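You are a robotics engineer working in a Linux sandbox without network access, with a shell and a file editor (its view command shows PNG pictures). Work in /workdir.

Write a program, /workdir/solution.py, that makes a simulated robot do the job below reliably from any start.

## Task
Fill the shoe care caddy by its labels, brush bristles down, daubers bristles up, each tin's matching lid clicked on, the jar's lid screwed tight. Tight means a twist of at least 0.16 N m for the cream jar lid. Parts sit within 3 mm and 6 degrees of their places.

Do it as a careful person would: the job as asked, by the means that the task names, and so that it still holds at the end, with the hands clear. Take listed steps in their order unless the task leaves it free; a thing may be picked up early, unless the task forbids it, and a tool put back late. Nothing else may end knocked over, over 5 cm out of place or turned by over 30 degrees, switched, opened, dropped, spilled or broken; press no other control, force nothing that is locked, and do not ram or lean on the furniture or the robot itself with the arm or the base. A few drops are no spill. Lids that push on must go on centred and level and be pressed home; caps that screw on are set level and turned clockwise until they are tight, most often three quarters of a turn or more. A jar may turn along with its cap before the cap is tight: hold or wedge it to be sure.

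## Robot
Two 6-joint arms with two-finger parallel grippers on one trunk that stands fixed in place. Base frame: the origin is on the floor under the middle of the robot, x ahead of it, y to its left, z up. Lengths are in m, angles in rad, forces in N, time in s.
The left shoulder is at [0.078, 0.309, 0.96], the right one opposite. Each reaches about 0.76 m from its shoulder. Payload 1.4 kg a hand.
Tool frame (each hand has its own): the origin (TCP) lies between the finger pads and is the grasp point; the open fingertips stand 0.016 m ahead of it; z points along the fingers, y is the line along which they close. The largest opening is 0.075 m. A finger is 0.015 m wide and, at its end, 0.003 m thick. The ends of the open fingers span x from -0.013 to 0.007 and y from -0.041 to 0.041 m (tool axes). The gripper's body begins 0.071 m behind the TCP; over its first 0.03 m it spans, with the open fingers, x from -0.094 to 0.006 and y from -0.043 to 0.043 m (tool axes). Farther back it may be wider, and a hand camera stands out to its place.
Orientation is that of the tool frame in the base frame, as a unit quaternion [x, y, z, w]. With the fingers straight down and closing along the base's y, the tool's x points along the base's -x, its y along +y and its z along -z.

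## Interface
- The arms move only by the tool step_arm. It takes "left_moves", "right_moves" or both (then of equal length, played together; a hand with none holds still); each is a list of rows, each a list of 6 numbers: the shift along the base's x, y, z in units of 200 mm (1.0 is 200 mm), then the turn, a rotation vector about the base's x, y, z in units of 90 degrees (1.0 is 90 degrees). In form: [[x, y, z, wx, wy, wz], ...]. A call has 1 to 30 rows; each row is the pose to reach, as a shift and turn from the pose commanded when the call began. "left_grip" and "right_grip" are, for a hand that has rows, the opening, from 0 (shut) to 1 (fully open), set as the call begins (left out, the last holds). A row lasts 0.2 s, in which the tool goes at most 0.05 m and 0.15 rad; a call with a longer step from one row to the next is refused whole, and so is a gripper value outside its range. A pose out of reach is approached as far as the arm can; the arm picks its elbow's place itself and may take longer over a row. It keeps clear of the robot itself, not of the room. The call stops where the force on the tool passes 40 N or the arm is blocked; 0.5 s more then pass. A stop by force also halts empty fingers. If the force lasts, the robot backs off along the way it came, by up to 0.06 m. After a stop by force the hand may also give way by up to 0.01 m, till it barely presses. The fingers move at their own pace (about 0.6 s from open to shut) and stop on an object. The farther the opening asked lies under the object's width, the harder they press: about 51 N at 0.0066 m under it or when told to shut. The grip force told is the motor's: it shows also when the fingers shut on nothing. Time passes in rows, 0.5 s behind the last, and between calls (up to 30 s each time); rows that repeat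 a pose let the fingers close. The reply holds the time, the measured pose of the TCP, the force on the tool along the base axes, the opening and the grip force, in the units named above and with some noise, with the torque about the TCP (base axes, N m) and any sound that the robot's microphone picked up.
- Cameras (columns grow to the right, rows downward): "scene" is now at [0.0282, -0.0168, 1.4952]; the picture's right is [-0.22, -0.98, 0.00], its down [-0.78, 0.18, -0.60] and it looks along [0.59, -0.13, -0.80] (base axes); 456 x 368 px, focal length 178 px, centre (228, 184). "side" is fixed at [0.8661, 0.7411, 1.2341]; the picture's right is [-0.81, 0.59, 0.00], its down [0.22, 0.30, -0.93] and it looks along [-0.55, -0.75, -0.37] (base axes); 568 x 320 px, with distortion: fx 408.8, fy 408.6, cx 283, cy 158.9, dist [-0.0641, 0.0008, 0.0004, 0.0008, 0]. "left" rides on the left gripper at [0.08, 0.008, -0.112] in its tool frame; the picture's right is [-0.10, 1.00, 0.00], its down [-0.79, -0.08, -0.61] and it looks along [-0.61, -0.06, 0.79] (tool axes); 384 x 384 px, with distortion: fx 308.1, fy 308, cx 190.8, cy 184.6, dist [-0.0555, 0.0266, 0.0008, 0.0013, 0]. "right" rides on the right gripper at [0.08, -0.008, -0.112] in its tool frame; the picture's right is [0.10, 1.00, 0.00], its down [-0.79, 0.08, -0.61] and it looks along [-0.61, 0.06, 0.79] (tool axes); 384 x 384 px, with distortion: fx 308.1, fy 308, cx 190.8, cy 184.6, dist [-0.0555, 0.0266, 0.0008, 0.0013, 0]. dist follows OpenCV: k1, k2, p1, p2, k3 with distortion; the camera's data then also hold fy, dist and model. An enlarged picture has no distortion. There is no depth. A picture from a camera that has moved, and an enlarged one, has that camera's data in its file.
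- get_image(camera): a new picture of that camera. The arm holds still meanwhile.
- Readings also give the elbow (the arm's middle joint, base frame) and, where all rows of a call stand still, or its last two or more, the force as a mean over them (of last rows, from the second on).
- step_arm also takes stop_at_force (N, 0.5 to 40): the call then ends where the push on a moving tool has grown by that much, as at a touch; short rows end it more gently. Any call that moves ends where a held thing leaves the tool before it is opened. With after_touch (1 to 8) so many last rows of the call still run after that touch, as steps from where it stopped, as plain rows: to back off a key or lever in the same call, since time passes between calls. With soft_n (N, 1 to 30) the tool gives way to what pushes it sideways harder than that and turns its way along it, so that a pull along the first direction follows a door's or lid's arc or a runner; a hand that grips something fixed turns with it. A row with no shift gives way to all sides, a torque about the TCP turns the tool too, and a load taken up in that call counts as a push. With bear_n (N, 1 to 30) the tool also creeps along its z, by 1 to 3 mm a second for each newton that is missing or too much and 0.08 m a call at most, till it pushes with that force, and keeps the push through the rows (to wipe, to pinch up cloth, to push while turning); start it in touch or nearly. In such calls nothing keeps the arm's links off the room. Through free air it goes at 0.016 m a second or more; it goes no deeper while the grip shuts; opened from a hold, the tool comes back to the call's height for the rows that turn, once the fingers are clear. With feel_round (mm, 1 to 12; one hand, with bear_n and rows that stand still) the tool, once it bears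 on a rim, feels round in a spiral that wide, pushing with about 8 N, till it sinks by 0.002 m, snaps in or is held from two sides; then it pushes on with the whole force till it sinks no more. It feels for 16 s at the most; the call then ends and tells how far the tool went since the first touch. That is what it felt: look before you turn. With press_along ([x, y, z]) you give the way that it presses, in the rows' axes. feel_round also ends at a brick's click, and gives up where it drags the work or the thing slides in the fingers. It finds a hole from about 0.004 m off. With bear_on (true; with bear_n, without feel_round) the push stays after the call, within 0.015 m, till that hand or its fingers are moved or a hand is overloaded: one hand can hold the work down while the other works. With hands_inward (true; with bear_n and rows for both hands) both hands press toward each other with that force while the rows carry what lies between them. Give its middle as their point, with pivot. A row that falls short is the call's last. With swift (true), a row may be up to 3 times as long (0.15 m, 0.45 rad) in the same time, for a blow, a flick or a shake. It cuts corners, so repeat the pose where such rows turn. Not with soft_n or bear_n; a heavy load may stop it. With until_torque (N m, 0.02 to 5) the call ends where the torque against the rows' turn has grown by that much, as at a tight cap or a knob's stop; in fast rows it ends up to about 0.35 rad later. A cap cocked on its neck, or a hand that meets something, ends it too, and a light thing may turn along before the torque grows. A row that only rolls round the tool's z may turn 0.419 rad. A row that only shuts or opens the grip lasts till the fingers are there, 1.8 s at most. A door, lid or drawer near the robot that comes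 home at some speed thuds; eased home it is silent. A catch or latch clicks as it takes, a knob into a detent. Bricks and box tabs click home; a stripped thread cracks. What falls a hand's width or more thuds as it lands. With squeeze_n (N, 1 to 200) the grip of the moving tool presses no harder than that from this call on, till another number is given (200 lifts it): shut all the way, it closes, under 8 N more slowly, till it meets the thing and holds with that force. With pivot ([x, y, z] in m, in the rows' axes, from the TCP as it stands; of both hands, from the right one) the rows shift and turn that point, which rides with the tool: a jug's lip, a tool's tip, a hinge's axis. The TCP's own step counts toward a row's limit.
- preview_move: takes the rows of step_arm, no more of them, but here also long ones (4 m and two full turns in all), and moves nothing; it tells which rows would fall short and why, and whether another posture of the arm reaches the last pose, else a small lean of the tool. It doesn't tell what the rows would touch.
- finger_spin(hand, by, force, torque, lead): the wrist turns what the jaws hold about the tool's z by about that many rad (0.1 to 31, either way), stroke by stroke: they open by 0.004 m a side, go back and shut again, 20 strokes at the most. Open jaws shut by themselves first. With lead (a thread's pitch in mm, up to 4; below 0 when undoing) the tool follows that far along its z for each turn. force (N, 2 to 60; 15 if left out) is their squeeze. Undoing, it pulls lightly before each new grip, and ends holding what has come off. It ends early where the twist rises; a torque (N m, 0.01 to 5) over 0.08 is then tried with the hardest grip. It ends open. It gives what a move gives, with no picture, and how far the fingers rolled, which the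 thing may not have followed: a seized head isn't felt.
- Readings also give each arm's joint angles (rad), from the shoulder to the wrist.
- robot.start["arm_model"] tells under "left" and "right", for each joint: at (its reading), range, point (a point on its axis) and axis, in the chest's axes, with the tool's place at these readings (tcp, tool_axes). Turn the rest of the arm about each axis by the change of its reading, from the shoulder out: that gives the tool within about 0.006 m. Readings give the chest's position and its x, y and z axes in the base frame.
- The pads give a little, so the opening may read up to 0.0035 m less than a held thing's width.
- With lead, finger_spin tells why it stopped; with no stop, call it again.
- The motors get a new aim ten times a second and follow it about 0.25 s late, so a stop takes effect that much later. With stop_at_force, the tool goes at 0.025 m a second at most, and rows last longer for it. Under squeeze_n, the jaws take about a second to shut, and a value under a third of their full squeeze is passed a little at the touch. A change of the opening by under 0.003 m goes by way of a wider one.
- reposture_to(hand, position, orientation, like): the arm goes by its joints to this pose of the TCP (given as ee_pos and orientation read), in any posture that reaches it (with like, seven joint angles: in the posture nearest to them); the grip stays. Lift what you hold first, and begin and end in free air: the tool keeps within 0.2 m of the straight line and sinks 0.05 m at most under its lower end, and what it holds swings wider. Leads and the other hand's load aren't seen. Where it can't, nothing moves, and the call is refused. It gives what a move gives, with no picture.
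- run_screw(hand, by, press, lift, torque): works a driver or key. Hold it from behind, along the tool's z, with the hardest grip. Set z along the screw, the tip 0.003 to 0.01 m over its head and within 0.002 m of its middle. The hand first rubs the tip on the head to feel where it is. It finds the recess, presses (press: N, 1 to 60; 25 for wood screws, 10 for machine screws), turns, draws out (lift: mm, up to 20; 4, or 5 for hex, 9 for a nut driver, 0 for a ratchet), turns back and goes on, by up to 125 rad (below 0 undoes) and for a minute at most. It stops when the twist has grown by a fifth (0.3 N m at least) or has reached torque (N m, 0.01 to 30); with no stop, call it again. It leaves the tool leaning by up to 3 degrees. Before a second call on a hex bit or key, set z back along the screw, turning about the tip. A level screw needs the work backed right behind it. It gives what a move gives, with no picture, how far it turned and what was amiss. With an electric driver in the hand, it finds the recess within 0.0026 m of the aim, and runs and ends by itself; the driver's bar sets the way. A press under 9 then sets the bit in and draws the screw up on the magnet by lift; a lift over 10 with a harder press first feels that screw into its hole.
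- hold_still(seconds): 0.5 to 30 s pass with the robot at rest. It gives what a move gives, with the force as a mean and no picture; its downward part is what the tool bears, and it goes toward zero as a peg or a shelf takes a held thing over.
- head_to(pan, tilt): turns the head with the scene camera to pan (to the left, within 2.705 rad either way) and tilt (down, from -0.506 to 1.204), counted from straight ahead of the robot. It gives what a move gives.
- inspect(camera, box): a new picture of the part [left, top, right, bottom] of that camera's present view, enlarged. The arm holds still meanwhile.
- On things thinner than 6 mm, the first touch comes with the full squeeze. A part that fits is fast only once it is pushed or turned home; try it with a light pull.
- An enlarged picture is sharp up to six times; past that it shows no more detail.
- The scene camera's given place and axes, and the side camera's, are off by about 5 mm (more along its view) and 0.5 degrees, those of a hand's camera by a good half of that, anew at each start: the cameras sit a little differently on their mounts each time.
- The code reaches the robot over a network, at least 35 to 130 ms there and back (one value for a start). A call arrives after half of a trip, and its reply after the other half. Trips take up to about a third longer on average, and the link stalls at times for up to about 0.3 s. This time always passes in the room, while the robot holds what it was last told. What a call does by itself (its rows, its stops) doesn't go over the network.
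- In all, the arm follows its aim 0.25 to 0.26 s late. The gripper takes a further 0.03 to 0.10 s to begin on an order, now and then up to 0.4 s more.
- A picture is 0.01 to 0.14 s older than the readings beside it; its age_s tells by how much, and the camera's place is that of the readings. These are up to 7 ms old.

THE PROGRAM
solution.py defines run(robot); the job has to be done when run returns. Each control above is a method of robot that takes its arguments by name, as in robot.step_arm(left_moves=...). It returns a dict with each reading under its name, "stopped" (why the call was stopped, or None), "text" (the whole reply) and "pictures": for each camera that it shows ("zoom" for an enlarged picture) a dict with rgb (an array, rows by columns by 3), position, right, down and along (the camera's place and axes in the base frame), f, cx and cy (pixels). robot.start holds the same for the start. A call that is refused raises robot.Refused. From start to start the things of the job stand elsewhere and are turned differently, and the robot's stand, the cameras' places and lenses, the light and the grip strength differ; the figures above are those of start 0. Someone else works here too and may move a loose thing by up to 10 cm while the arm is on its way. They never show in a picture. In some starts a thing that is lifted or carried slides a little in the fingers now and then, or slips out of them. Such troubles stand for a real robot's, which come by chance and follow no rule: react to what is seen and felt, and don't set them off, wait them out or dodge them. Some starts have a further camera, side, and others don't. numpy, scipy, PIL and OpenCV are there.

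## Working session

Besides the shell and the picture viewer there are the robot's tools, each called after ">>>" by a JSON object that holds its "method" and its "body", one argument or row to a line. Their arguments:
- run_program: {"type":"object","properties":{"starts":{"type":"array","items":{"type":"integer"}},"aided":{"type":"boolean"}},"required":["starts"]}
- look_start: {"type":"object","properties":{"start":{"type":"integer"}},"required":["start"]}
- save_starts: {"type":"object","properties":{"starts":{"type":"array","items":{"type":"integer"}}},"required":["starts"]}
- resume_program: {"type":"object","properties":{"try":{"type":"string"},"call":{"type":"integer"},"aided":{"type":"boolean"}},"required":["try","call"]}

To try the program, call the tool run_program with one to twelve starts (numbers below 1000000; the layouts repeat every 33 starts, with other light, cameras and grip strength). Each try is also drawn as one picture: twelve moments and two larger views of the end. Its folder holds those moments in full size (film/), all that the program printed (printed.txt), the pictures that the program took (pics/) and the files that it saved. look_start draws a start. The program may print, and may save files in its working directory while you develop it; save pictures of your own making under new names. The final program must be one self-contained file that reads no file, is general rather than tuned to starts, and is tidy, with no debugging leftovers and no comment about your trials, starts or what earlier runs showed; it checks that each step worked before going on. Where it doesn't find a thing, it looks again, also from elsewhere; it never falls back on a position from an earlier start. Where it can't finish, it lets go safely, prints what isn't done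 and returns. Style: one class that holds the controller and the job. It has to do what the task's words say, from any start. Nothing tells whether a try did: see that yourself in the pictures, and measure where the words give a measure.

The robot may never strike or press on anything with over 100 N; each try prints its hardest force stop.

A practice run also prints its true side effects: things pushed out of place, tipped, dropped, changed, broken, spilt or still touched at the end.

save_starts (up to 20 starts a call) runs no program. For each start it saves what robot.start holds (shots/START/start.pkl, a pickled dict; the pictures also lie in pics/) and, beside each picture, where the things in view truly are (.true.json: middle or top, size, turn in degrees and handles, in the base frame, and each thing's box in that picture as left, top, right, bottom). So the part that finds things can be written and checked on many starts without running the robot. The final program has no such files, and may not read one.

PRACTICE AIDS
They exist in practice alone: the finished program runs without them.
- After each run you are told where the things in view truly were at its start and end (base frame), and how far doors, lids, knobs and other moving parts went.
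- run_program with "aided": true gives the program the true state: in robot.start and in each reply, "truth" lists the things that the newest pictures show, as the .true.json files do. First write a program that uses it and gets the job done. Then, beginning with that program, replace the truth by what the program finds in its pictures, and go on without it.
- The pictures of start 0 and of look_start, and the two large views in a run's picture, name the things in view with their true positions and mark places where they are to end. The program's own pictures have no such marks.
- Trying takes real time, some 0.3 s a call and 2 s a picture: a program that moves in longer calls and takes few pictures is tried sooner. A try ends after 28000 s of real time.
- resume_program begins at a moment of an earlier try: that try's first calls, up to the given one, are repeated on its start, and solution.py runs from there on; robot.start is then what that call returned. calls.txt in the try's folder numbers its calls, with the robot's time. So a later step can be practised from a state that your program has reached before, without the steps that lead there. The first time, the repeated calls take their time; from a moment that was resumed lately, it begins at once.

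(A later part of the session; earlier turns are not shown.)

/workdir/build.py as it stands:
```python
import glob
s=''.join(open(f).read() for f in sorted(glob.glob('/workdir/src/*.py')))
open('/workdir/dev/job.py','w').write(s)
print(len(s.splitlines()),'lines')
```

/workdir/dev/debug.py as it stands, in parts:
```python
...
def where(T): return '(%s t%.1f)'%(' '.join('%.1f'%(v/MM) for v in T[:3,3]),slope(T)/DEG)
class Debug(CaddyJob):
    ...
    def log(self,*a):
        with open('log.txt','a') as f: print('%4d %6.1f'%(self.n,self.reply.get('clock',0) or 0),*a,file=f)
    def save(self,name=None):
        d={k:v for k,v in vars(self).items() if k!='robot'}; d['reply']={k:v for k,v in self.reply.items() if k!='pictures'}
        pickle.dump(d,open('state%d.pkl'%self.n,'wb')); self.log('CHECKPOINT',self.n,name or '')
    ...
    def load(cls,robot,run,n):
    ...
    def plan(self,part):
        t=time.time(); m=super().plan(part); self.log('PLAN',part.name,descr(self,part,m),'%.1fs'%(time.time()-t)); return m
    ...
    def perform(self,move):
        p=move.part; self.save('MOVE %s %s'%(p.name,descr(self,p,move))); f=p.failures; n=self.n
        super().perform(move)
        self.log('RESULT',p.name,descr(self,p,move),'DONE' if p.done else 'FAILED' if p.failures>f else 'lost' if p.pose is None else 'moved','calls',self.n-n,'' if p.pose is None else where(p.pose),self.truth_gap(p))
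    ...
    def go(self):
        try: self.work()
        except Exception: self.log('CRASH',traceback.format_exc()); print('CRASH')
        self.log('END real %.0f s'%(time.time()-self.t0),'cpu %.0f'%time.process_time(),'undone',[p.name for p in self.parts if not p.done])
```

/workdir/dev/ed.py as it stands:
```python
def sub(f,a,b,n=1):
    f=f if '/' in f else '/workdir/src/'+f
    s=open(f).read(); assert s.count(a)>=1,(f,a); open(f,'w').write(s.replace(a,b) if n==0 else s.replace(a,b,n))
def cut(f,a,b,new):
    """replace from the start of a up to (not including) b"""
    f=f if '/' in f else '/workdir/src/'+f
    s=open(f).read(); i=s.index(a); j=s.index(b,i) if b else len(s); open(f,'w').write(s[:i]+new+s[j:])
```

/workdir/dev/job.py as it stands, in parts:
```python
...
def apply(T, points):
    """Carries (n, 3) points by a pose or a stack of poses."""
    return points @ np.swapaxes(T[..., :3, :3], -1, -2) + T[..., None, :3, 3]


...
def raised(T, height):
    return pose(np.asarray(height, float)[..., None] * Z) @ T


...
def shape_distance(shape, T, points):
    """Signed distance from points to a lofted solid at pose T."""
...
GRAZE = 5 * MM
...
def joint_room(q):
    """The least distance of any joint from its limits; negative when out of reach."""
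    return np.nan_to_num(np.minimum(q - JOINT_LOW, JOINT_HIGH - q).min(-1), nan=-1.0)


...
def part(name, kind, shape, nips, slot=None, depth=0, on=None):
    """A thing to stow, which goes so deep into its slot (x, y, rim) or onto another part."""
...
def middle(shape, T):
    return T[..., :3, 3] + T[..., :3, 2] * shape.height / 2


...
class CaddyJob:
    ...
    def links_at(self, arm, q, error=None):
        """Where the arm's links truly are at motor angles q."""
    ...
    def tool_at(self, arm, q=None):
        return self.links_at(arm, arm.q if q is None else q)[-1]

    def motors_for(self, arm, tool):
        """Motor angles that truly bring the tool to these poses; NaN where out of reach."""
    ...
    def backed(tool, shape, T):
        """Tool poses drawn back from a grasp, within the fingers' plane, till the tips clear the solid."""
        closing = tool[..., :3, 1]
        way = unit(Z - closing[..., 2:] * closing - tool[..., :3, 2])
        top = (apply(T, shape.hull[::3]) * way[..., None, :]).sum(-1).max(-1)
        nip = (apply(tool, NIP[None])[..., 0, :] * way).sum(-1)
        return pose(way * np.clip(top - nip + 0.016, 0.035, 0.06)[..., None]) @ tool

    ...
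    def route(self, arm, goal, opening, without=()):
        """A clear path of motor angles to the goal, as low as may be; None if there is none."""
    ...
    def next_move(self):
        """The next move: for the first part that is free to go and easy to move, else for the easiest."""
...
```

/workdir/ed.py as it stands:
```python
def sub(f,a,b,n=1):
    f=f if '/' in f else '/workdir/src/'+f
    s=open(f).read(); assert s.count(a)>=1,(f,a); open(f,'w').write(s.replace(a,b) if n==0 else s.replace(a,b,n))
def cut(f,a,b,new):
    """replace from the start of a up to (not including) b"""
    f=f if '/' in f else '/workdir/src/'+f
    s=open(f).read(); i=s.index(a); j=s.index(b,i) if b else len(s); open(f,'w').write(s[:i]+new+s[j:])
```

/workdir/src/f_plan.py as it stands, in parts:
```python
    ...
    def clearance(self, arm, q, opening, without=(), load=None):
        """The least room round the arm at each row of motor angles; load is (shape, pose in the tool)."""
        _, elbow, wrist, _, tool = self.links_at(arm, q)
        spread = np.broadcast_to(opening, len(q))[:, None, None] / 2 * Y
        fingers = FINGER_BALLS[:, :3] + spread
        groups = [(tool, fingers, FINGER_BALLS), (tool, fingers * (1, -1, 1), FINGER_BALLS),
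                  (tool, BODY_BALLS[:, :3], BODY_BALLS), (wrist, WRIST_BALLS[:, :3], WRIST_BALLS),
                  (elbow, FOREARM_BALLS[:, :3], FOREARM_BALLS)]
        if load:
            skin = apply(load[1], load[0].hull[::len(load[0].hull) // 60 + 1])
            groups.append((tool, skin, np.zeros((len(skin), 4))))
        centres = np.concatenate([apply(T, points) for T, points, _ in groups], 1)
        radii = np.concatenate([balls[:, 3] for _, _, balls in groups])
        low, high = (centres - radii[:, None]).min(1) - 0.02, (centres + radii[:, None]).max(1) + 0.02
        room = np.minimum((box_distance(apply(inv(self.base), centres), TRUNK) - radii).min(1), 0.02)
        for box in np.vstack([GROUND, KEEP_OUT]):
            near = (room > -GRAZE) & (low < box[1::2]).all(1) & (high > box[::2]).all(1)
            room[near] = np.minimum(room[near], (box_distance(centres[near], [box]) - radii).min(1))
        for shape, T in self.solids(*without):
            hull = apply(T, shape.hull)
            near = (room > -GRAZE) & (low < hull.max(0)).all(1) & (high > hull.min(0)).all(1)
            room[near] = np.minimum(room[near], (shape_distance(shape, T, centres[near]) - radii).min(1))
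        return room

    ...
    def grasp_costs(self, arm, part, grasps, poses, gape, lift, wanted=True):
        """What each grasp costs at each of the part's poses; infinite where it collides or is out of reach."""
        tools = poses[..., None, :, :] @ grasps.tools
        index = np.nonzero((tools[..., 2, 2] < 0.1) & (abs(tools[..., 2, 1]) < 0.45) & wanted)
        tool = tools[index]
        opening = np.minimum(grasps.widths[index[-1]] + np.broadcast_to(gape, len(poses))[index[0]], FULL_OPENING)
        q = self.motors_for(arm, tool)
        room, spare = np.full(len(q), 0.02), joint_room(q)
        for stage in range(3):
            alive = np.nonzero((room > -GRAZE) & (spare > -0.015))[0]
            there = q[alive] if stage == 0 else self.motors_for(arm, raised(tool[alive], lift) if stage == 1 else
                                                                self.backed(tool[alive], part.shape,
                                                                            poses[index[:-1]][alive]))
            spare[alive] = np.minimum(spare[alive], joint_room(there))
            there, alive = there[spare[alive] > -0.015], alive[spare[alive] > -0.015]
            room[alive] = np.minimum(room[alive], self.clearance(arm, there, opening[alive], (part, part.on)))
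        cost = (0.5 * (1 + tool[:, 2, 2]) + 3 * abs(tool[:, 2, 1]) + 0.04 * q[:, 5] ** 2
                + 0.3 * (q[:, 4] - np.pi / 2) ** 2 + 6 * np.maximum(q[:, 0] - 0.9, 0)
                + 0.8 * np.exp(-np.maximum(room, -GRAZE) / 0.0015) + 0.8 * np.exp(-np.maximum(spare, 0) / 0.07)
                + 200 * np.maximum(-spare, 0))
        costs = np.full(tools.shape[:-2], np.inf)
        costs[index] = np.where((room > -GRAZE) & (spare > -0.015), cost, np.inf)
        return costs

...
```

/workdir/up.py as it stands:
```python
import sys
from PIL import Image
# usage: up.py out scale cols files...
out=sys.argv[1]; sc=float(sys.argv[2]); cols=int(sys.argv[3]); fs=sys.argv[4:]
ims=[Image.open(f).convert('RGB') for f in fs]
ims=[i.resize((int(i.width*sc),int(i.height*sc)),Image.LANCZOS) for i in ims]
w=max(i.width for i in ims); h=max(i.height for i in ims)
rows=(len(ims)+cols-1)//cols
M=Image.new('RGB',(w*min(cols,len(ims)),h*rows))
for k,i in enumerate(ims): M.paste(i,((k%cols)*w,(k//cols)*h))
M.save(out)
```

View /workdir/v.png

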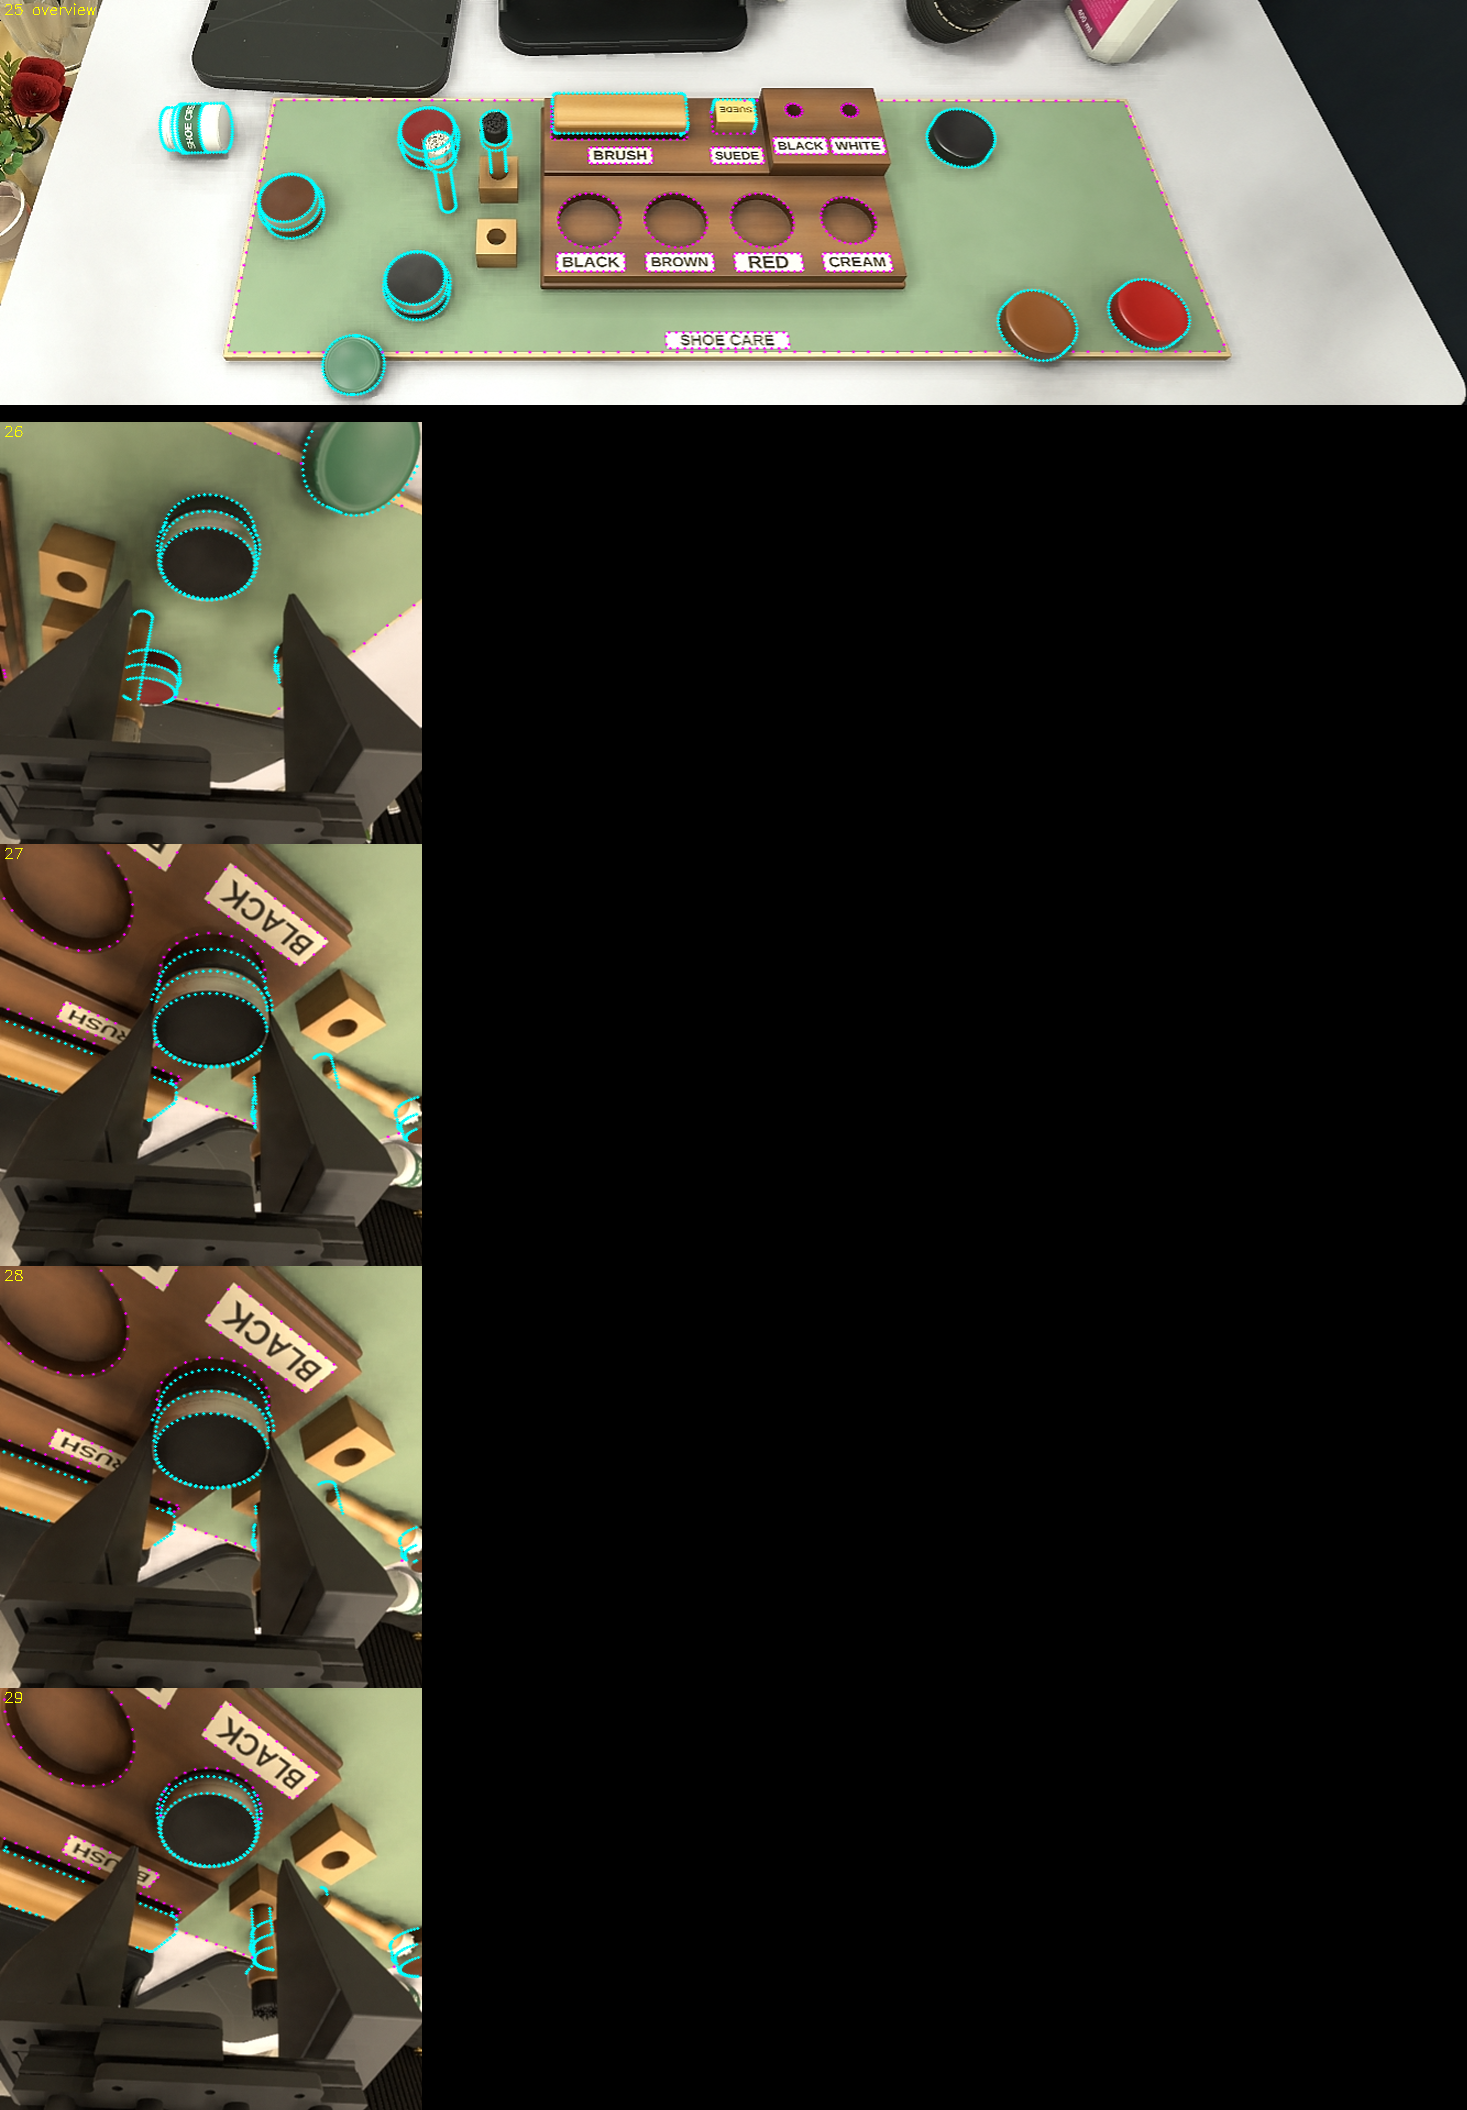

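```bash
cd /workdir; sed -n 137,150p runs/034_start40/calls.txt | cut -c1-260; cat > dev/t17.py <<'E'
from debug import *
J=Debug.__new__(Debug); vars(J).update(pickle.load(open('/workdir/runs/034_start40/state133.pkl','rb'))); J.log=lambda *a:None
P={p.name:p for p in J.parts}; p=P['black tin']; d=P['white dauber']; m=J.plan(p); arm=m.arm
print(where(d.pose)); tool=m.start@m.grasp
def room(q,op):
    keep=J.parts; J.parts=[d]; g=GROUND.copy(); 
    _,el,wr,_,t=J.links_at(arm,q); r=[]
    for T,B in ((t,BODY_BALLS),(wr,WRIST_BALLS),(t,FINGER_BALLS+[0,op/2,0,0]),(t,(FINGER_BALLS+[0,op/2,0,0])*[1,-1,1,1])):
        r.append((shape_distance(d.shape,d.pose,apply(T,B[:,:3]))-B[:,3]).min(-1))
    J.parts=keep; return np.array(r).T/MM
for name,T in (('back',J.backed(tool,p.shape,m.start)),('grasp',tool),('lift',raised(tool,.015))):
    print(name,room(J.motors_for(arm,T)[None],m.opening),where(T))
arm.q=J.motors_for(arm,raised(tool,.015)); arm.held=p; arm.hold=inv(m.grasp)
above=J.motors_for(arm,raised(m.goal,p.depth+.016)@m.grasp); legs=J.route(arm,above,.05)
for leg in legs:
    print('leg'); 
    for q,r in zip(leg,room(leg,.05)): print(where(J.tool_at(arm,q)),r.round(),(q/DEG).round())
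E
python dev/t17.py
```

```text
137 244.4 s inspect
138 246.3 s step_arm
139 247.3 s step_arm
140 248.3 s step_arm
141 249.3 s step_arm
142 250.3 s step_arm
143 252.3 s step_arm
144 253.7 s step_arm
145 257.6 s step_arm
146 258.9 s step_arm
147 260.1 s hold_still
148 260.2 s inspect
149 261.7 s step_arm
150 262.7 s step_arm
(-9.3 235.0 -0.0 t0.9)
back [[ 53.25 123.47  77.68  30.7 ]] (-102.3 253.1 65.8 t165.8)
grasp [[18.38 92.21 69.77 10.74]] (-98.1 254.3 31.0 t165.8)
lift [[ 33.13 104.61  71.76  16.6 ]] (-98.1 254.3 46.0 t165.8)
leg
(-98.9 255.6 59.0 t165.8) [ 46. 116.  67.  24.] [51. 60. 49. 56. 97. 38.]
(-98.9 255.6 72.0 t165.8) [ 59. 128.  70.  31.] [51. 60. 46. 59. 97. 38.]
(-99.3 255.1 85.0 t165.8) [ 72. 139.  73.  38.] [51. 60. 44. 62. 97. 38.]
leg
(-91.2 243.5 85.7 t165.9) [ 70. 136.  61.  33.] [49. 58. 47. 60. 96. 35.]
(-83.3 231.3 86.2 t166.0) [ 70. 133.  50.  31.] [48. 56. 50. 58. 95. 32.]
(-76.1 218.7 86.5 t166.0) [ 69. 132.  39.  33.] [46. 55. 53. 57. 95. 29.]
(-69.4 205.8 86.8 t166.0) [ 69. 131.  31.  39.] [45. 53. 56. 55. 94. 26.]
(-63.2 192.6 87.0 t166.0) [ 69. 132.  26.  47.] [43. 51. 60. 53. 93. 23.]
(-57.7 179.1 87.0 t165.9) [ 69. 134.  26.  58.] [41. 49. 63. 51. 93. 21.]
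(-52.8 165.5 86.9 t165.8) [ 70. 137.  29.  70.] [40. 48. 66. 50. 92. 18.]
(-48.5 151.6 86.6 t165.6) [ 72. 140.  37.  82.] [38. 46. 69. 48. 91. 15.]
(-44.8 137.6 86.2 t165.5) [ 77. 144.  46.  95.] [37. 44. 72. 46. 91. 12.]
(-41.8 123.5 85.7 t165.2) [ 82. 149.  56. 108.] [35. 43. 75. 44. 90.  9.]
(-39.4 109.3 85.0 t165.0) [ 88. 155.  68. 121.] [34. 41. 78. 43. 89.  6.]
leg
(-39.4 109.3 68.0 t165.0) [ 74. 140.  59. 118.] [34. 42. 81. 39. 89.  6.]
```

```bash
cd /workdir; cat > solution.py <<'E'
import sys; sys.path.insert(0,'/workdir/dev')
from debug import *
class D(Debug):
    def call(self,control,**kw):
        r=super().call(control,**kw)
        if control=='step_arm' and self.n>135:
            cam='side' if 'side' in self.robot.start.get('pictures',{}) or True else 'scene'
            try: z=self.robot.inspect(camera='side',box=[150,60,434,220])
            except self.robot.Refused: z=self.robot.inspect(camera='scene',box=[60,60,260,220])
            Image.fromarray(z['pictures']['zoom']['rgb']).save('s%d.png'%self.n)
            T=z['truth']['things'] if isinstance(z['truth'],dict) else z['truth']
            self.log('DAUBER',[(t['centre'],t['tilt']) for t in T if t['name']=='white dauber'],where(self.tool_at(self.arms[1])))
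        return r
def run(robot):
    J=D.load(robot,'034_start40',133)
    J.perform(J.next_move())
E
```

```text
(no output)
```

>>> {"method": "resume_program", "body": {
  "try": "034_start40",
  "call": 133,
  "aided": true
}}

```text
start 40: the program ran to its end; ended at 271 s after 42 calls; force stops 0; side effects: none; picture: runs/035_start40/film.png
truly, at the start (base frame, m): black wax tin middle [0.39, 0.105, 0.775], turned -90.0 degrees; brown wax tin middle [0.467, 0.22, 0.775], turned 94.0 degrees; red wax tin middle [0.54, 0.105, 0.775], turned -90.0 degrees; shoe cream jar middle [0.552, 0.319, 0.772], turned 2.0 degrees; horsehair brush middle [0.53, -0.465, 0.779], turned 0.0 degrees; suede block middle [0.493, -0.518, 0.778], turned -61.0 degrees; black dauber middle [0.495, 0.04, 0.811], turned -90.0 degrees; white dauber middle [0.475, 0.085, 0.811], turned 144.0 degrees; black wax lid middle [0.545, -0.385, 0.769], turned -90.0 degrees; brown wax lid middle [0.357, -0.404, 0.769], turned -132.0 degrees; red wax lid middle [0.367, -0.499, 0.769], turned 105.0 degrees; cream jar lid middle [0.323, 0.152, 0.766], turned -2.0 degrees; shoe care work board middle [0.465, -0.15, 0.768], turned -90.0 degrees; shoe care caddy middle [0.485, -0.15, 0.782], turned -90.0 degrees
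truly, at the end (base frame, m): black wax tin middle [0.449, -0.04, 0.785], turned -74.0 degrees; brown wax tin middle [0.467, 0.22, 0.775], turned 94.0 degrees; red wax tin middle [0.54, 0.105, 0.775], turned -90.0 degrees; shoe cream jar middle [0.552, 0.319, 0.772], turned 2.0 degrees; horsehair brush middle [0.549, -0.069, 0.789], turned 90.0 degrees; suede block middle [0.549, -0.171, 0.788], turned 89.0 degrees; black dauber middle [0.495, 0.04, 0.811], turned -90.0 degrees; white dauber middle [0.471, 0.138, 0.772], turned -179.0 degrees; black wax lid middle [0.545, -0.385, 0.769], turned -90.0 degrees; brown wax lid middle [0.357, -0.404, 0.769], turned -132.0 degrees; red wax lid middle [0.367, -0.499, 0.769], turned 105.0 degrees; cream jar lid middle [0.323, 0.152, 0.766], turned -2.0 degrees; shoe care work board middle [0.465, -0.15, 0.768], turned -90.0 degrees; shoe care caddy middle [0.485, -0.15, 0.782], turned -90.0 degrees; lower side post middle [0.734, 0.042, 0.832], turned -88.0 degrees; loose side post middle [0.761, -0.105, 0.926], turned -112.0 degrees
truly, parts that move: spray trigger turns from 0 (shut) to 20 (open) degrees: -0 at the start, -0 to -0 on the way, -0 at the end
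```

```bash
cd /workdir; grep DAUBER runs/035_start40/log.txt | head -12; cd runs/035_start40; python ../../dev/up.py /workdir/v.png 1 3 s136.png s138.png s141.png s142.png s143.png s144.png 2>&1 || python /workdir/up.py /workdir/v.png 1 3 s136.png s138.png s141.png s142.png s143.png s144.png
```

```text
 136  238.1 DAUBER [([0.475, 0.085, 0.811], 0)] (-104.2 254.1 65.4 t166.1)
 138  240.4 DAUBER [([0.475, 0.085, 0.811], 0)] (-100.1 254.9 33.3 t165.9)
 139  241.8 DAUBER [([0.475, 0.085, 0.811], 0)] (-98.7 255.1 31.6 t165.7)
 140  243.9 DAUBER [([0.471, 0.138, 0.772], 86)] (-98.8 255.1 31.8 t165.7)
 141  245.5 DAUBER [([0.471, 0.138, 0.772], 86)] (-102.3 250.4 38.0 t166.8)
 142  249.7 DAUBER [([0.471, 0.138, 0.772], 86)] (-42.4 106.5 79.7 t166.3)
 143  251.3 DAUBER [([0.471, 0.138, 0.772], 86)] (-41.8 107.2 68.0 t165.5)
 146  254.5 DAUBER [([0.471, 0.138, 0.772], 86)] (-39.0 109.7 54.5 t165.5)
 147  255.7 DAUBER [([0.471, 0.138, 0.772], 86)] (-38.4 109.8 54.8 t165.4)
 148  256.8 DAUBER [([0.471, 0.138, 0.772], 86)] (-37.2 110.5 55.6 t165.0)
 149  258.2 DAUBER [([0.471, 0.138, 0.772], 86)] (-36.6 110.6 55.4 t164.9)
 152  261.6 DAUBER [([0.471, 0.138, 0.772], 86)] (-38.2 109.6 48.5 t165.7)
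python3.13: can't open file '/workdir/runs/035_start40/../../dev/up.py': [Errno 2] No such file or directoryTraceback (most recent call last):
  File "/workdir/up.py", line 5, in <module>
    ims=[Image.open(f).convert('RGB') for f in fs]
         ~~~~~~~~~~^^^
    fp = builtins.open(filename, "rb")
FileNotFoundError: [Errno 2] No such file or directory: 's144.png'
```

View /workdir/v.png

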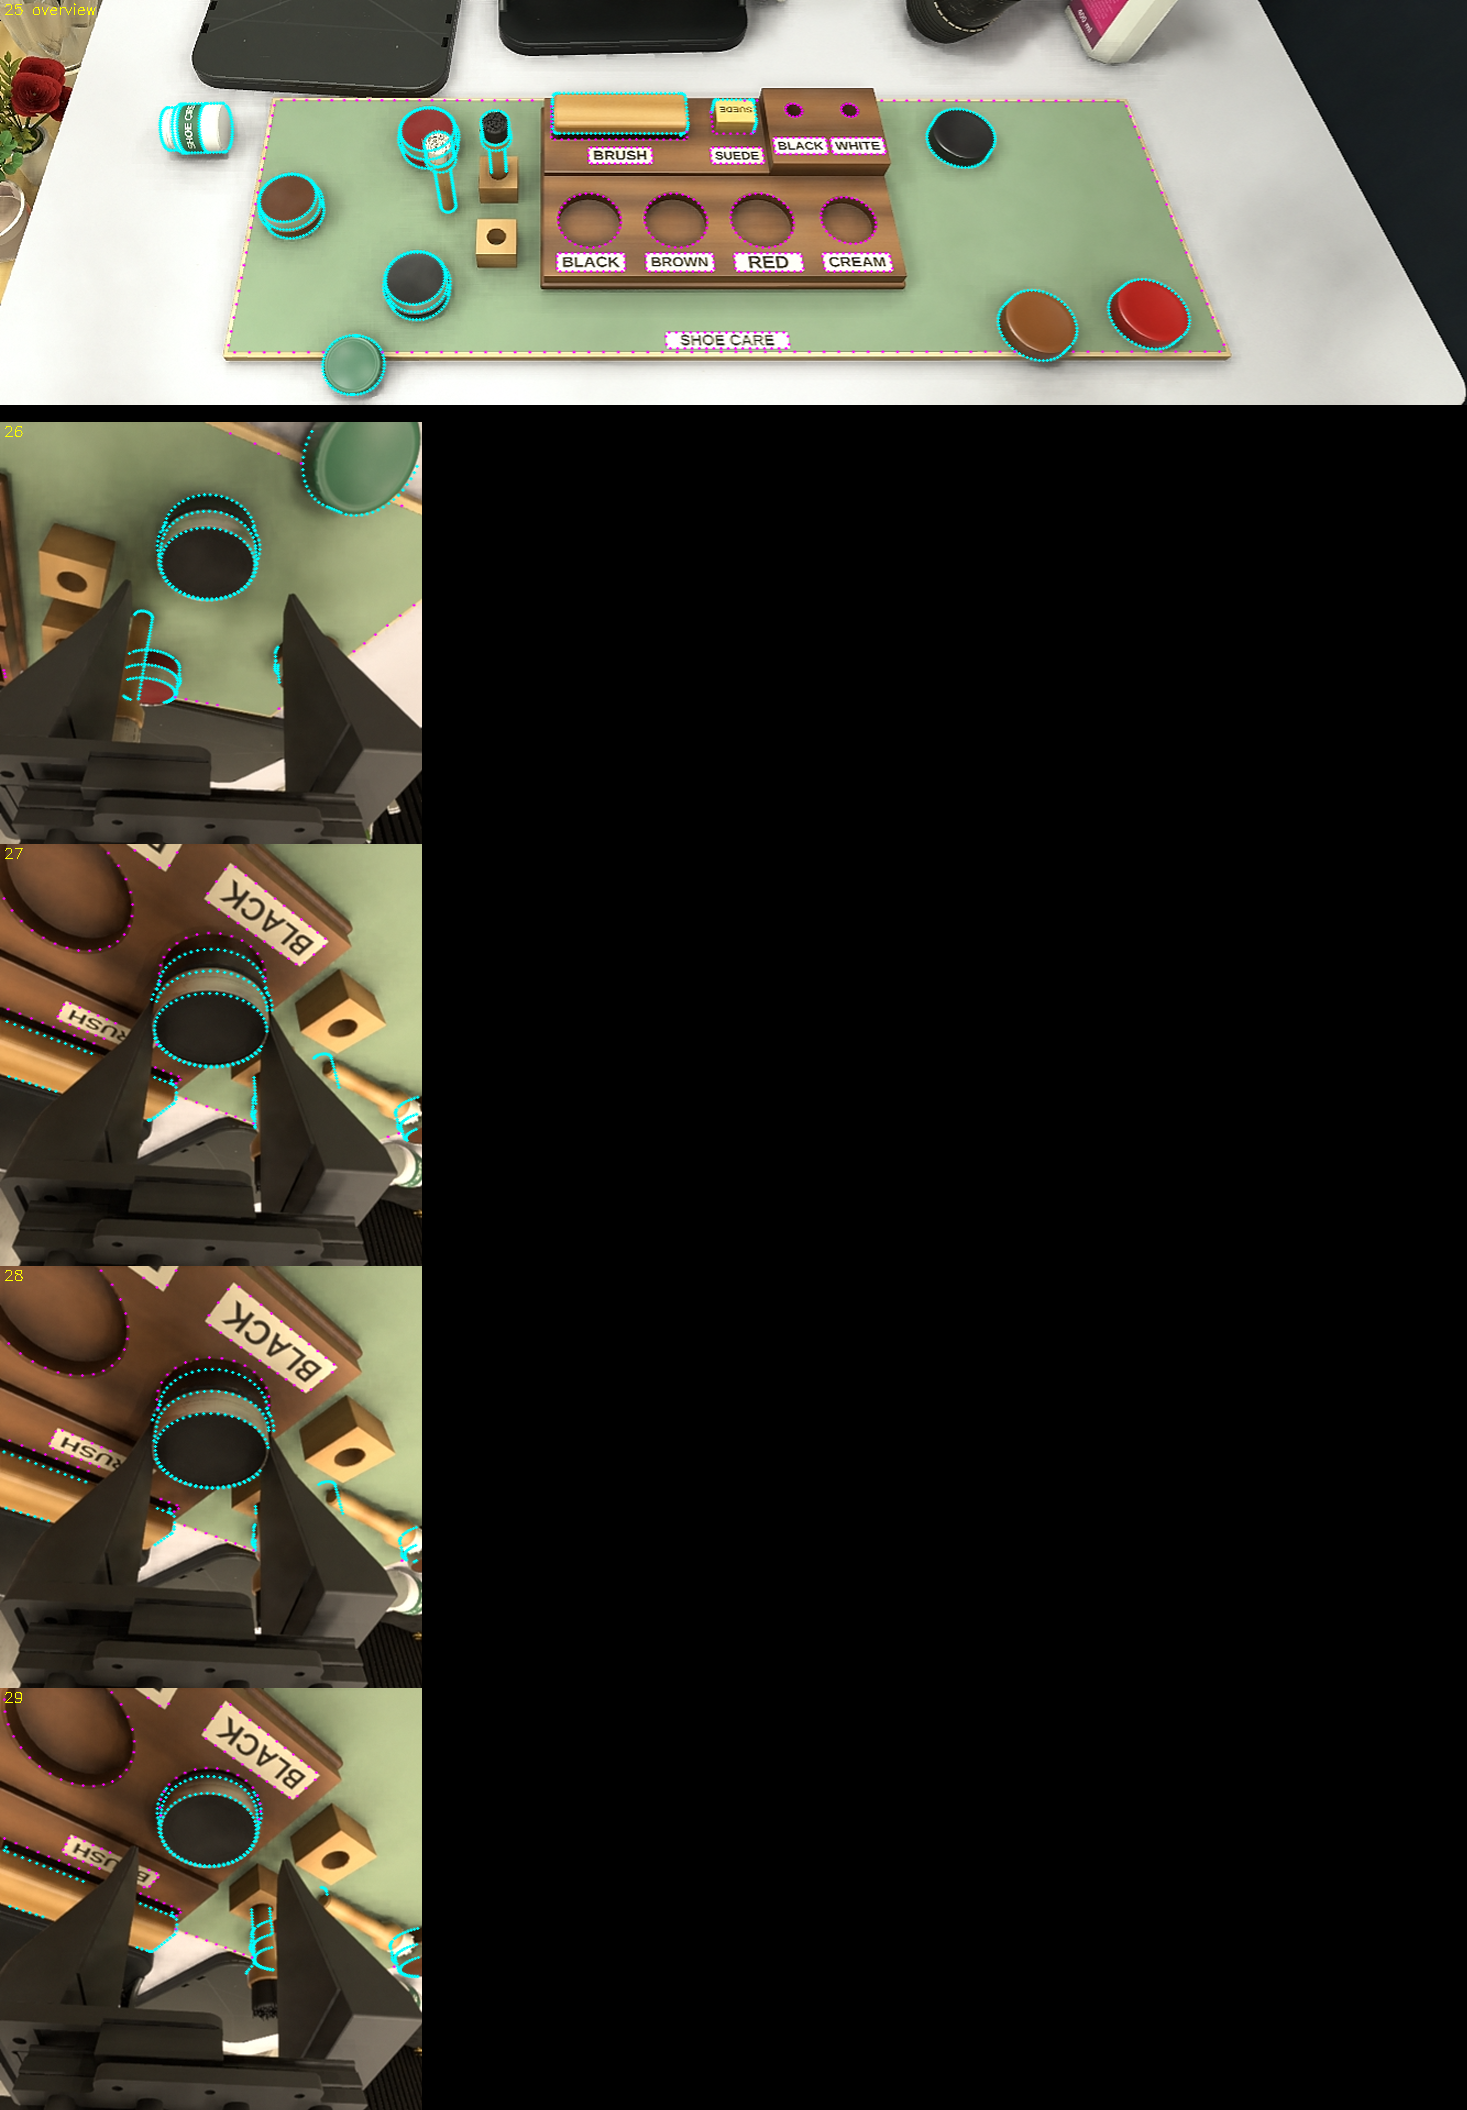

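```bash
cd /workdir; python - <<'E'
from ed import *
sub('f_plan.py',"""            room[near] = np.minimum(room[near], (shape_distance(shape, T, centres[near]) - radii).min(1))
""","""            margin = radii + 0.005 * (middle(shape, T)[2] - hull[:, 2].min() > 3 * shape.half.min())
            room[near] = np.minimum(room[near], (shape_distance(shape, T, centres[near]) - margin).min(1))
""")
sub('f_plan.py',"""        for stage in range(3):
            alive = np.nonzero((room > -GRAZE) & (spare > -0.015))[0]
            there = q[alive] if stage == 0 else self.motors_for(arm, raised(tool[alive], lift) if stage == 1 else
                                                                self.backed(tool[alive], part.shape,
                                                                            poses[index[:-1]][alive]))
            spare[alive] = np.minimum(spare[alive], joint_room(there))
            there, alive = there[spare[alive] > -0.015], alive[spare[alive] > -0.015]
            room[alive] = np.minimum(room[alive], self.clearance(arm, there, opening[alive], (part, part.on)))
""","""        shut = grasps.widths[index[-1]] - 0.005
        for stage, width in ((tool, opening), (tool, shut), (raised(tool, lift), opening),
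                             (self.backed(tool, part.shape, poses[index[:-1]]), opening)):
            alive = np.nonzero((room > -GRAZE) & (spare > -0.015))[0]
            there = q[alive] if stage is tool else self.motors_for(arm, stage[alive])
            spare[alive] = np.minimum(spare[alive], joint_room(there))
            there, alive = there[spare[alive] > -0.015], alive[spare[alive] > -0.015]
            room[alive] = np.minimum(room[alive], self.clearance(arm, there, width[alive], (part, part.on)))
""")
E
python build.py; cat dev/t7.py; time python dev/t7.py 2>&1 | cut -c1-250
```

```text
1730 lines
from dbg import *
import multiprocessing as mp
S=[int(a) for a in sys.argv[1:]] or range(33)
def one(s):
    J=job(s); J.base=pose(-caddy_xy(s)); seed_truth(J,s); t0=time.time(); line=''
    for a in J.arms: a.q=J.parked(a)
    todo=list(J.parts)
    for rnd in range(2):
      for p in list(todo):
        if p.on is not None and not p.on.done: continue
        L=[]
        for k in range(4):
            m=J.plan(p); L.append(descr(J,p,m))
            if m is None: break
            p.pose=J.seat_of(p) if m.home else restings(p.shape,m.goal)[0] if p.kind!='dauber' else m.goal
            if m.home: p.done=True; todo.remove(p); break
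        if len(L)>(2 if p.kind=='cap' else 1) or m is None or m.cost>2: line+=f" {p.name}:"+'>'.join(L)+';'
    return ' '.join(map(str,(s,'%.0fs'%(time.time()-t0),line,'LEFT' if todo else '',[p.name for p in todo] or '')))
with mp.Pool(2) as P:
    for l in P.imap(one,S): print(l,flush=True)
0 17s   
1 19s  brush:rH2.3@45l10;  
2 28s   
3 16s  brown lid:rr2.5@-45(-100,-310,t0)>rH0.1@0;  
4 17s   
5 14s   
6 17s   
7 26s   
8 15s  suede block:lH2.2@50;  
9 19s  black dauber:rH2.2@30;  
10 16s  brown lid:rr2.2@-45(-127,-240,t10)>rH0.1@0;  
11 19s   
12 16s   
13 71s  suede block:lr7.8@130(-115,-48,t90)>rr2.7@-35(-100,-310,t0)>rH0.9@35;  
14 33s  suede block:lH3.4@40; brush:rr3.5@20L10(-127,120,t0)>lH1.0@-20l7; cream jar:lr3.0@85(-127,-60,t12)>rH0.1@5;  
15 5s  jar lid:rH2.2@15;  
16 17s   
17 16s   
18 75s  suede block:rr8.2@130L12(-100,-293,t90)>rH2.3@45;  
19 16s  suede block:rr3.8@55L12(20,-220,t0)>rH0.4@0;  
20 19s   
21 47s  suede block:lr9.1@130L24(-127,137,t90)>rr2.5@-50(-100,-310,t0)>rH0.4@0; brown lid:rr2.2@-50(-127,-240,t10)>rH0.1@0;  
22 15s   
23 18s   
24 11s  brown lid:rr2.2@-50(-127,-240,t10)>rH0.1@0;  
25 20s   
26 19s   
27 9s  brown lid:rr2.2@-50(-127,-240,t10)>rH0.1@0;  
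28 11s  black tin:lr2.5@-50(-127,240,t12)>lH0.1@0; brown lid:rr2.5@-45(-127,-240,t10)>rH0.1@0; jar lid:lr4.3@-55(-127,240,t10)>rH2.0@15;  
29 26s   
30 19s  suede block:rr5.4@-60L24(-127,-180,t12)>rH0.4@0; brown lid:rr2.3@-50(-127,-240,t10)>rH0.1@0;  
31 18s   
32 20s   
real	6m8.326s
user	10m58.643s
sys	0m56.172s
```

```bash
cd /workdir; cat > wrap.py <<'E'
import sys; sys.path.insert(0,'/workdir/dev')
from debug import *
def run(robot):
    Debug(robot).go()
E
cp wrap.py solution.py
```

```text
(no output)
```

>>> {"method": "run_program", "body": {
  "starts": [36,40,41,42,44],
  "aided": true
}}

```text
start 36: the program ran to its end; ended at 1457 s after 979 calls; force stops 0; side effects: none; picture: runs/036_start36/film.png
truly, at the start (base frame, m): black wax tin middle [0.316, 0.099, 0.775], turned -11.0 degrees; brown wax tin middle [0.364, 0.274, 0.771], turned 45.0 degrees; red wax tin middle [0.426, 0.119, 0.775], turned 89.0 degrees; shoe cream jar middle [0.448, 0.233, 0.787], turned -59.0 degrees; horsehair brush middle [0.438, -0.499, 0.779], turned -72.0 degrees; suede block middle [0.255, -0.542, 0.778], turned 139.0 degrees; black dauber middle [0.395, 0.04, 0.811], turned -90.0 degrees; white dauber middle [0.282, 0.033, 0.811], turned 179.0 degrees; black wax lid middle [0.445, -0.385, 0.769], turned -90.0 degrees; brown wax lid middle [0.219, -0.32, 0.765], turned -163.0 degrees; red wax lid middle [0.345, -0.496, 0.769], turned 35.0 degrees; cream jar lid middle [0.241, 0.271, 0.764], turned -61.0 degrees; shoe care caddy middle [0.385, -0.15, 0.782], turned -90.0 degrees; shoe care work board middle [0.365, -0.15, 0.768], turned -90.0 degrees; loose side post middle [0.661, -0.105, 0.926], turned -112.0 degrees; lower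 side post middle [0.641, -0.2, 0.832], turned -88.0 degrees
truly, at the end (base frame, m): black wax tin middle [0.349, -0.039, 0.785], turned -100.0 degrees; brown wax tin middle [0.349, -0.113, 0.785], turned -178.0 degrees; red wax tin middle [0.349, -0.187, 0.785], turned 72.0 degrees; shoe cream jar middle [0.35, -0.26, 0.797], turned -91.0 degrees; horsehair brush middle [0.448, -0.069, 0.789], turned 90.0 degrees; suede block middle [0.449, -0.171, 0.788], turned -90.0 degrees; black dauber middle [0.398, 0.042, 0.811], turned -76.0 degrees; white dauber middle [0.282, 0.033, 0.811], turned 179.0 degrees; black wax lid middle [0.349, -0.039, 0.794], turned -46.0 degrees; brown wax lid middle [0.349, -0.113, 0.794], turned -43.0 degrees; red wax lid middle [0.349, -0.187, 0.794], turned 97.0 degrees; cream jar lid middle [0.35, -0.26, 0.819], turned 44.0 degrees
truly, parts that move: spray trigger turns from 0 (shut) to 20 (open) degrees: -0 at the start, -0 to -0 on the way, -0 at the end
Not done: black dauber, white dauber.

start 40: the program ran to its end; ended at 1108 s after 708 calls; force stops 0; side effects: none; picture: runs/036_start40/film.png
truly, at the start (base frame, m): black wax tin middle [0.39, 0.105, 0.775], turned -90.0 degrees; brown wax tin middle [0.467, 0.22, 0.775], turned 94.0 degrees; red wax tin middle [0.54, 0.105, 0.775], turned -90.0 degrees; shoe cream jar middle [0.552, 0.319, 0.772], turned 2.0 degrees; horsehair brush middle [0.53, -0.465, 0.779], turned 0.0 degrees; suede block middle [0.493, -0.518, 0.778], turned -61.0 degrees; black dauber middle [0.495, 0.04, 0.811], turned -90.0 degrees; white dauber middle [0.475, 0.085, 0.811], turned 144.0 degrees; black wax lid middle [0.545, -0.385, 0.769], turned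 -90.0 degrees; brown wax lid middle [0.357, -0.404, 0.769], turned -132.0 degrees; red wax lid middle [0.367, -0.499, 0.769], turned 105.0 degrees; cream jar lid middle [0.323, 0.152, 0.766], turned -2.0 degrees; shoe care work board middle [0.465, -0.15, 0.768], turned -90.0 degrees; shoe care caddy middle [0.485, -0.15, 0.782], turned -90.0 degrees
truly, at the end (base frame, m): black wax tin middle [0.449, -0.039, 0.785], turned -136.0 degrees; brown wax tin middle [0.45, -0.112, 0.785], turned 57.0 degrees; red wax tin middle [0.449, -0.187, 0.785], turned -47.0 degrees; shoe cream jar middle [0.45, -0.26, 0.797], turned -78.0 degrees; horsehair brush middle [0.548, -0.069, 0.789], turned 90.0 degrees; suede block middle [0.55, -0.171, 0.788], turned 90.0 degrees; black dauber middle [0.551, -0.224, 0.821], turned -167.0 degrees; white dauber middle [0.551, -0.274, 0.821], turned 112.0 degrees; black wax lid middle [0.449, -0.039, 0.794], turned -1.0 degrees; brown wax lid middle [0.45, -0.112, 0.794], turned -85.0 degrees; red wax lid middle [0.449, -0.187, 0.794], turned 164.0 degrees; cream jar lid middle [0.45, -0.26, 0.819], turned -116.0 degrees
truly, parts that move: spray trigger turns from 0 (shut) to 20 (open) degrees: -0 at the start, -0 to -0 on the way, -0 at the end
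The caddy is filled and all lids are on.

start 41: the program ran to its end; ended at 976 s after 555 calls; force stops 0; side effects: none; picture: runs/036_start41/film.png
truly, at the start (base frame, m): black wax tin middle [0.362, 0.155, 0.775], turned -120.0 degrees; brown wax tin middle [0.411, 0.286, 0.775], turned -163.0 degrees; red wax tin middle [0.469, 0.165, 0.775], turned 19.0 degrees; shoe cream jar middle [0.492, 0.334, 0.781], turned 151.0 degrees; horsehair brush middle [0.502, -0.485, 0.779], turned 79.0 degrees; suede block middle [0.26, -0.099, 0.772], turned -158.0 degrees; black dauber middle [0.445, 0.09, 0.811], turned -90.0 degrees; white dauber middle [0.337, 0.09, 0.811], turned -81.0 degrees; black wax lid middle [0.495, -0.335, 0.769], turned -90.0 degrees; brown wax lid middle [0.278, -0.39, 0.768], turned 36.0 degrees; red wax lid middle [0.363, -0.516, 0.767], turned -129.0 degrees; cream jar lid middle [0.317, 0.274, 0.769], turned -91.0 degrees; shoe care caddy middle [0.435, -0.1, 0.782], turned -90.0 degrees; shoe care work board middle [0.415, -0.1, 0.768], turned -90.0 degrees; lower side post middle [0.691, -0.15, 0.832], turned -88.0 degrees; loose side post middle [0.711, -0.055, 0.926], turned -112.0 degrees
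truly, at the end (base frame, m): black wax tin middle [0.4, 0.011, 0.785], turned -179.0 degrees; brown wax tin middle [0.399, -0.063, 0.785], turned 137.0 degrees; red wax tin middle [0.398, -0.137, 0.785], turned -101.0 degrees; shoe cream jar middle [0.398, -0.211, 0.797], turned -54.0 degrees; horsehair brush middle [0.499, -0.019, 0.789], turned -90.0 degrees; suede block middle [0.499, -0.122, 0.788], turned -90.0 degrees; black dauber middle [0.501, -0.174, 0.821], turned -105.0 degrees; white dauber middle [0.501, -0.224, 0.821], turned -68.0 degrees; black wax lid middle [0.4, 0.011, 0.794], turned -15.0 degrees; brown wax lid middle [0.399, -0.063, 0.794], turned -12.0 degrees; red wax lid middle [0.398, -0.137, 0.794], turned -37.0 degrees; cream jar lid middle [0.398, -0.211, 0.819], turned -73.0 degrees; measuring jug middle [0.1, -0.93, 0.872], turned 110.0 degrees
truly, parts that move: spray trigger turns from 0 (shut) to 20 (open) degrees: -0 at the start, -0 to -0 on the way, -0 at the end
The caddy is filled and all lids are on.

start 42: the program ran to its end; ended at 1629 s after 1075 calls; force stops 0; side effects: none; picture: runs/036_start42/film.png
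truly, at the start (base frame, m): black wax tin middle [0.288, 0.191, 0.775], turned -58.0 degrees; brown wax tin middle [0.381, 0.243, 0.775], turned -108.0 degrees; red wax tin middle [0.49, 0.205, 0.775], turned -90.0 degrees; shoe cream jar middle [0.495, 0.337, 0.787], turned -69.0 degrees; horsehair brush middle [0.48, -0.365, 0.779], turned 0.0 degrees; suede block middle [0.298, -0.186, 0.778], turned 24.0 degrees; black dauber middle [0.419, 0.14, 0.811], turned 101.0 degrees; white dauber middle [0.38, 0.14, 0.811], turned -90.0 degrees; black wax lid middle [0.495, -0.285, 0.769], turned -90.0 degrees; brown wax lid middle [0.315, -0.301, 0.769], turned 65.0 degrees; red wax lid middle [0.336, -0.429, 0.769], turned -133.0 degrees; cream jar lid middle [0.265, 0.281, 0.764], turned -110.0 degrees; shoe care caddy middle [0.435, -0.05, 0.782], turned -90.0 degrees; shoe care work board middle [0.415, -0.05, 0.768], turned -90.0 degrees; lower side post middle [0.691, -0.1, 0.832], turned -88.0 degrees; loose side post middle [0.711, -0.005, 0.926], turned -112.0 degrees
truly, at the end (base frame, m): black wax tin middle [0.4, 0.06, 0.785], turned -61.0 degrees; brown wax tin middle [0.4, -0.013, 0.785], turned -169.0 degrees; red wax tin middle [0.399, -0.087, 0.785], turned -45.0 degrees; shoe cream jar middle [0.399, -0.162, 0.797], turned -169.0 degrees; horsehair brush middle [0.5, 0.034, 0.789], turned 90.0 degrees; suede block middle [0.499, -0.072, 0.788], turned 90.0 degrees; black dauber middle [0.448, 0.135, 0.794], turned 87.0 degrees; white dauber middle [0.501, -0.174, 0.821], turned -165.0 degrees; black wax lid middle [0.4, 0.06, 0.794], turned -29.0 degrees; brown wax lid middle [0.4, -0.013, 0.794], turned 125.0 degrees; red wax lid middle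 [0.399, -0.087, 0.794], turned -57.0 degrees; cream jar lid middle [0.399, -0.162, 0.819], turned -45.0 degrees; measuring jug middle [0.1, -0.88, 0.872], turned 110.0 degrees
truly, parts that move: spray trigger turns from 0 (shut) to 20 (open) degrees: -0 at the start, -0 to -0 on the way, -0 at the end
Not done: black lid, black dauber.

start 44: the program ran to its end; ended at 1273 s after 851 calls; force stops 0; side effects: none; picture: runs/036_start44/film.png
truly, at the start (base frame, m): black wax tin middle [0.299, 0.123, 0.775], turned -50.0 degrees; brown wax tin middle [0.42, 0.294, 0.775], turned -1.0 degrees; red wax tin middle [0.492, 0.19, 0.775], turned -158.0 degrees; shoe cream jar middle [0.49, 0.286, 0.787], turned 21.0 degrees; horsehair brush middle [0.48, -0.415, 0.779], turned 0.0 degrees; suede block middle [0.419, -0.348, 0.778], turned 110.0 degrees; black dauber middle [0.445, 0.09, 0.811], turned -90.0 degrees; white dauber middle [0.38, 0.09, 0.811], turned -90.0 degrees; black wax lid middle [0.495, -0.335, 0.769], turned -90.0 degrees; brown wax lid middle [0.309, -0.309, 0.769], turned -72.0 degrees; red wax lid middle [0.334, -0.455, 0.769], turned 120.0 degrees; cream jar lid middle [0.274, 0.255, 0.766], turned -133.0 degrees; shoe care caddy middle [0.435, -0.1, 0.782], turned -90.0 degrees; shoe care work board middle [0.415, -0.1, 0.768], turned -90.0 degrees; lower side post middle [0.691, -0.15, 0.832], turned -88.0 degrees; loose side post middle [0.711, -0.055, 0.926], turned -112.0 degrees
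truly, at the end (base frame, m): black wax tin middle [0.398, 0.011, 0.785], turned 9.0 degrees; brown wax tin middle [0.398, -0.064, 0.785], turned -58.0 degrees; red wax tin middle [0.399, -0.138, 0.785], turned 131.0 degrees; shoe cream jar middle [0.398, -0.211, 0.797], turned -95.0 degrees; horsehair brush middle [0.499, -0.016, 0.789], turned 89.0 degrees; suede block middle [0.499, -0.121, 0.788], turned -90.0 degrees; black dauber middle [0.501, -0.174, 0.821], turned -122.0 degrees; white dauber middle [0.501, -0.224, 0.821], turned -104.0 degrees; black wax lid middle [0.398, 0.011, 0.794], turned -60.0 degrees; brown wax lid middle [0.398, -0.064, 0.794], turned 17.0 degrees; red wax lid middle [0.399, -0.138, 0.794], turned -147.0 degrees; cream jar lid middle [0.398, -0.211, 0.819], turned -41.0 degrees
truly, parts that move: spray trigger turns from 0 (shut) to 20 (open) degrees: -0 at the start, -0 to -0 on the way, -0 at the end
The caddy is filled and all lids are on.
```

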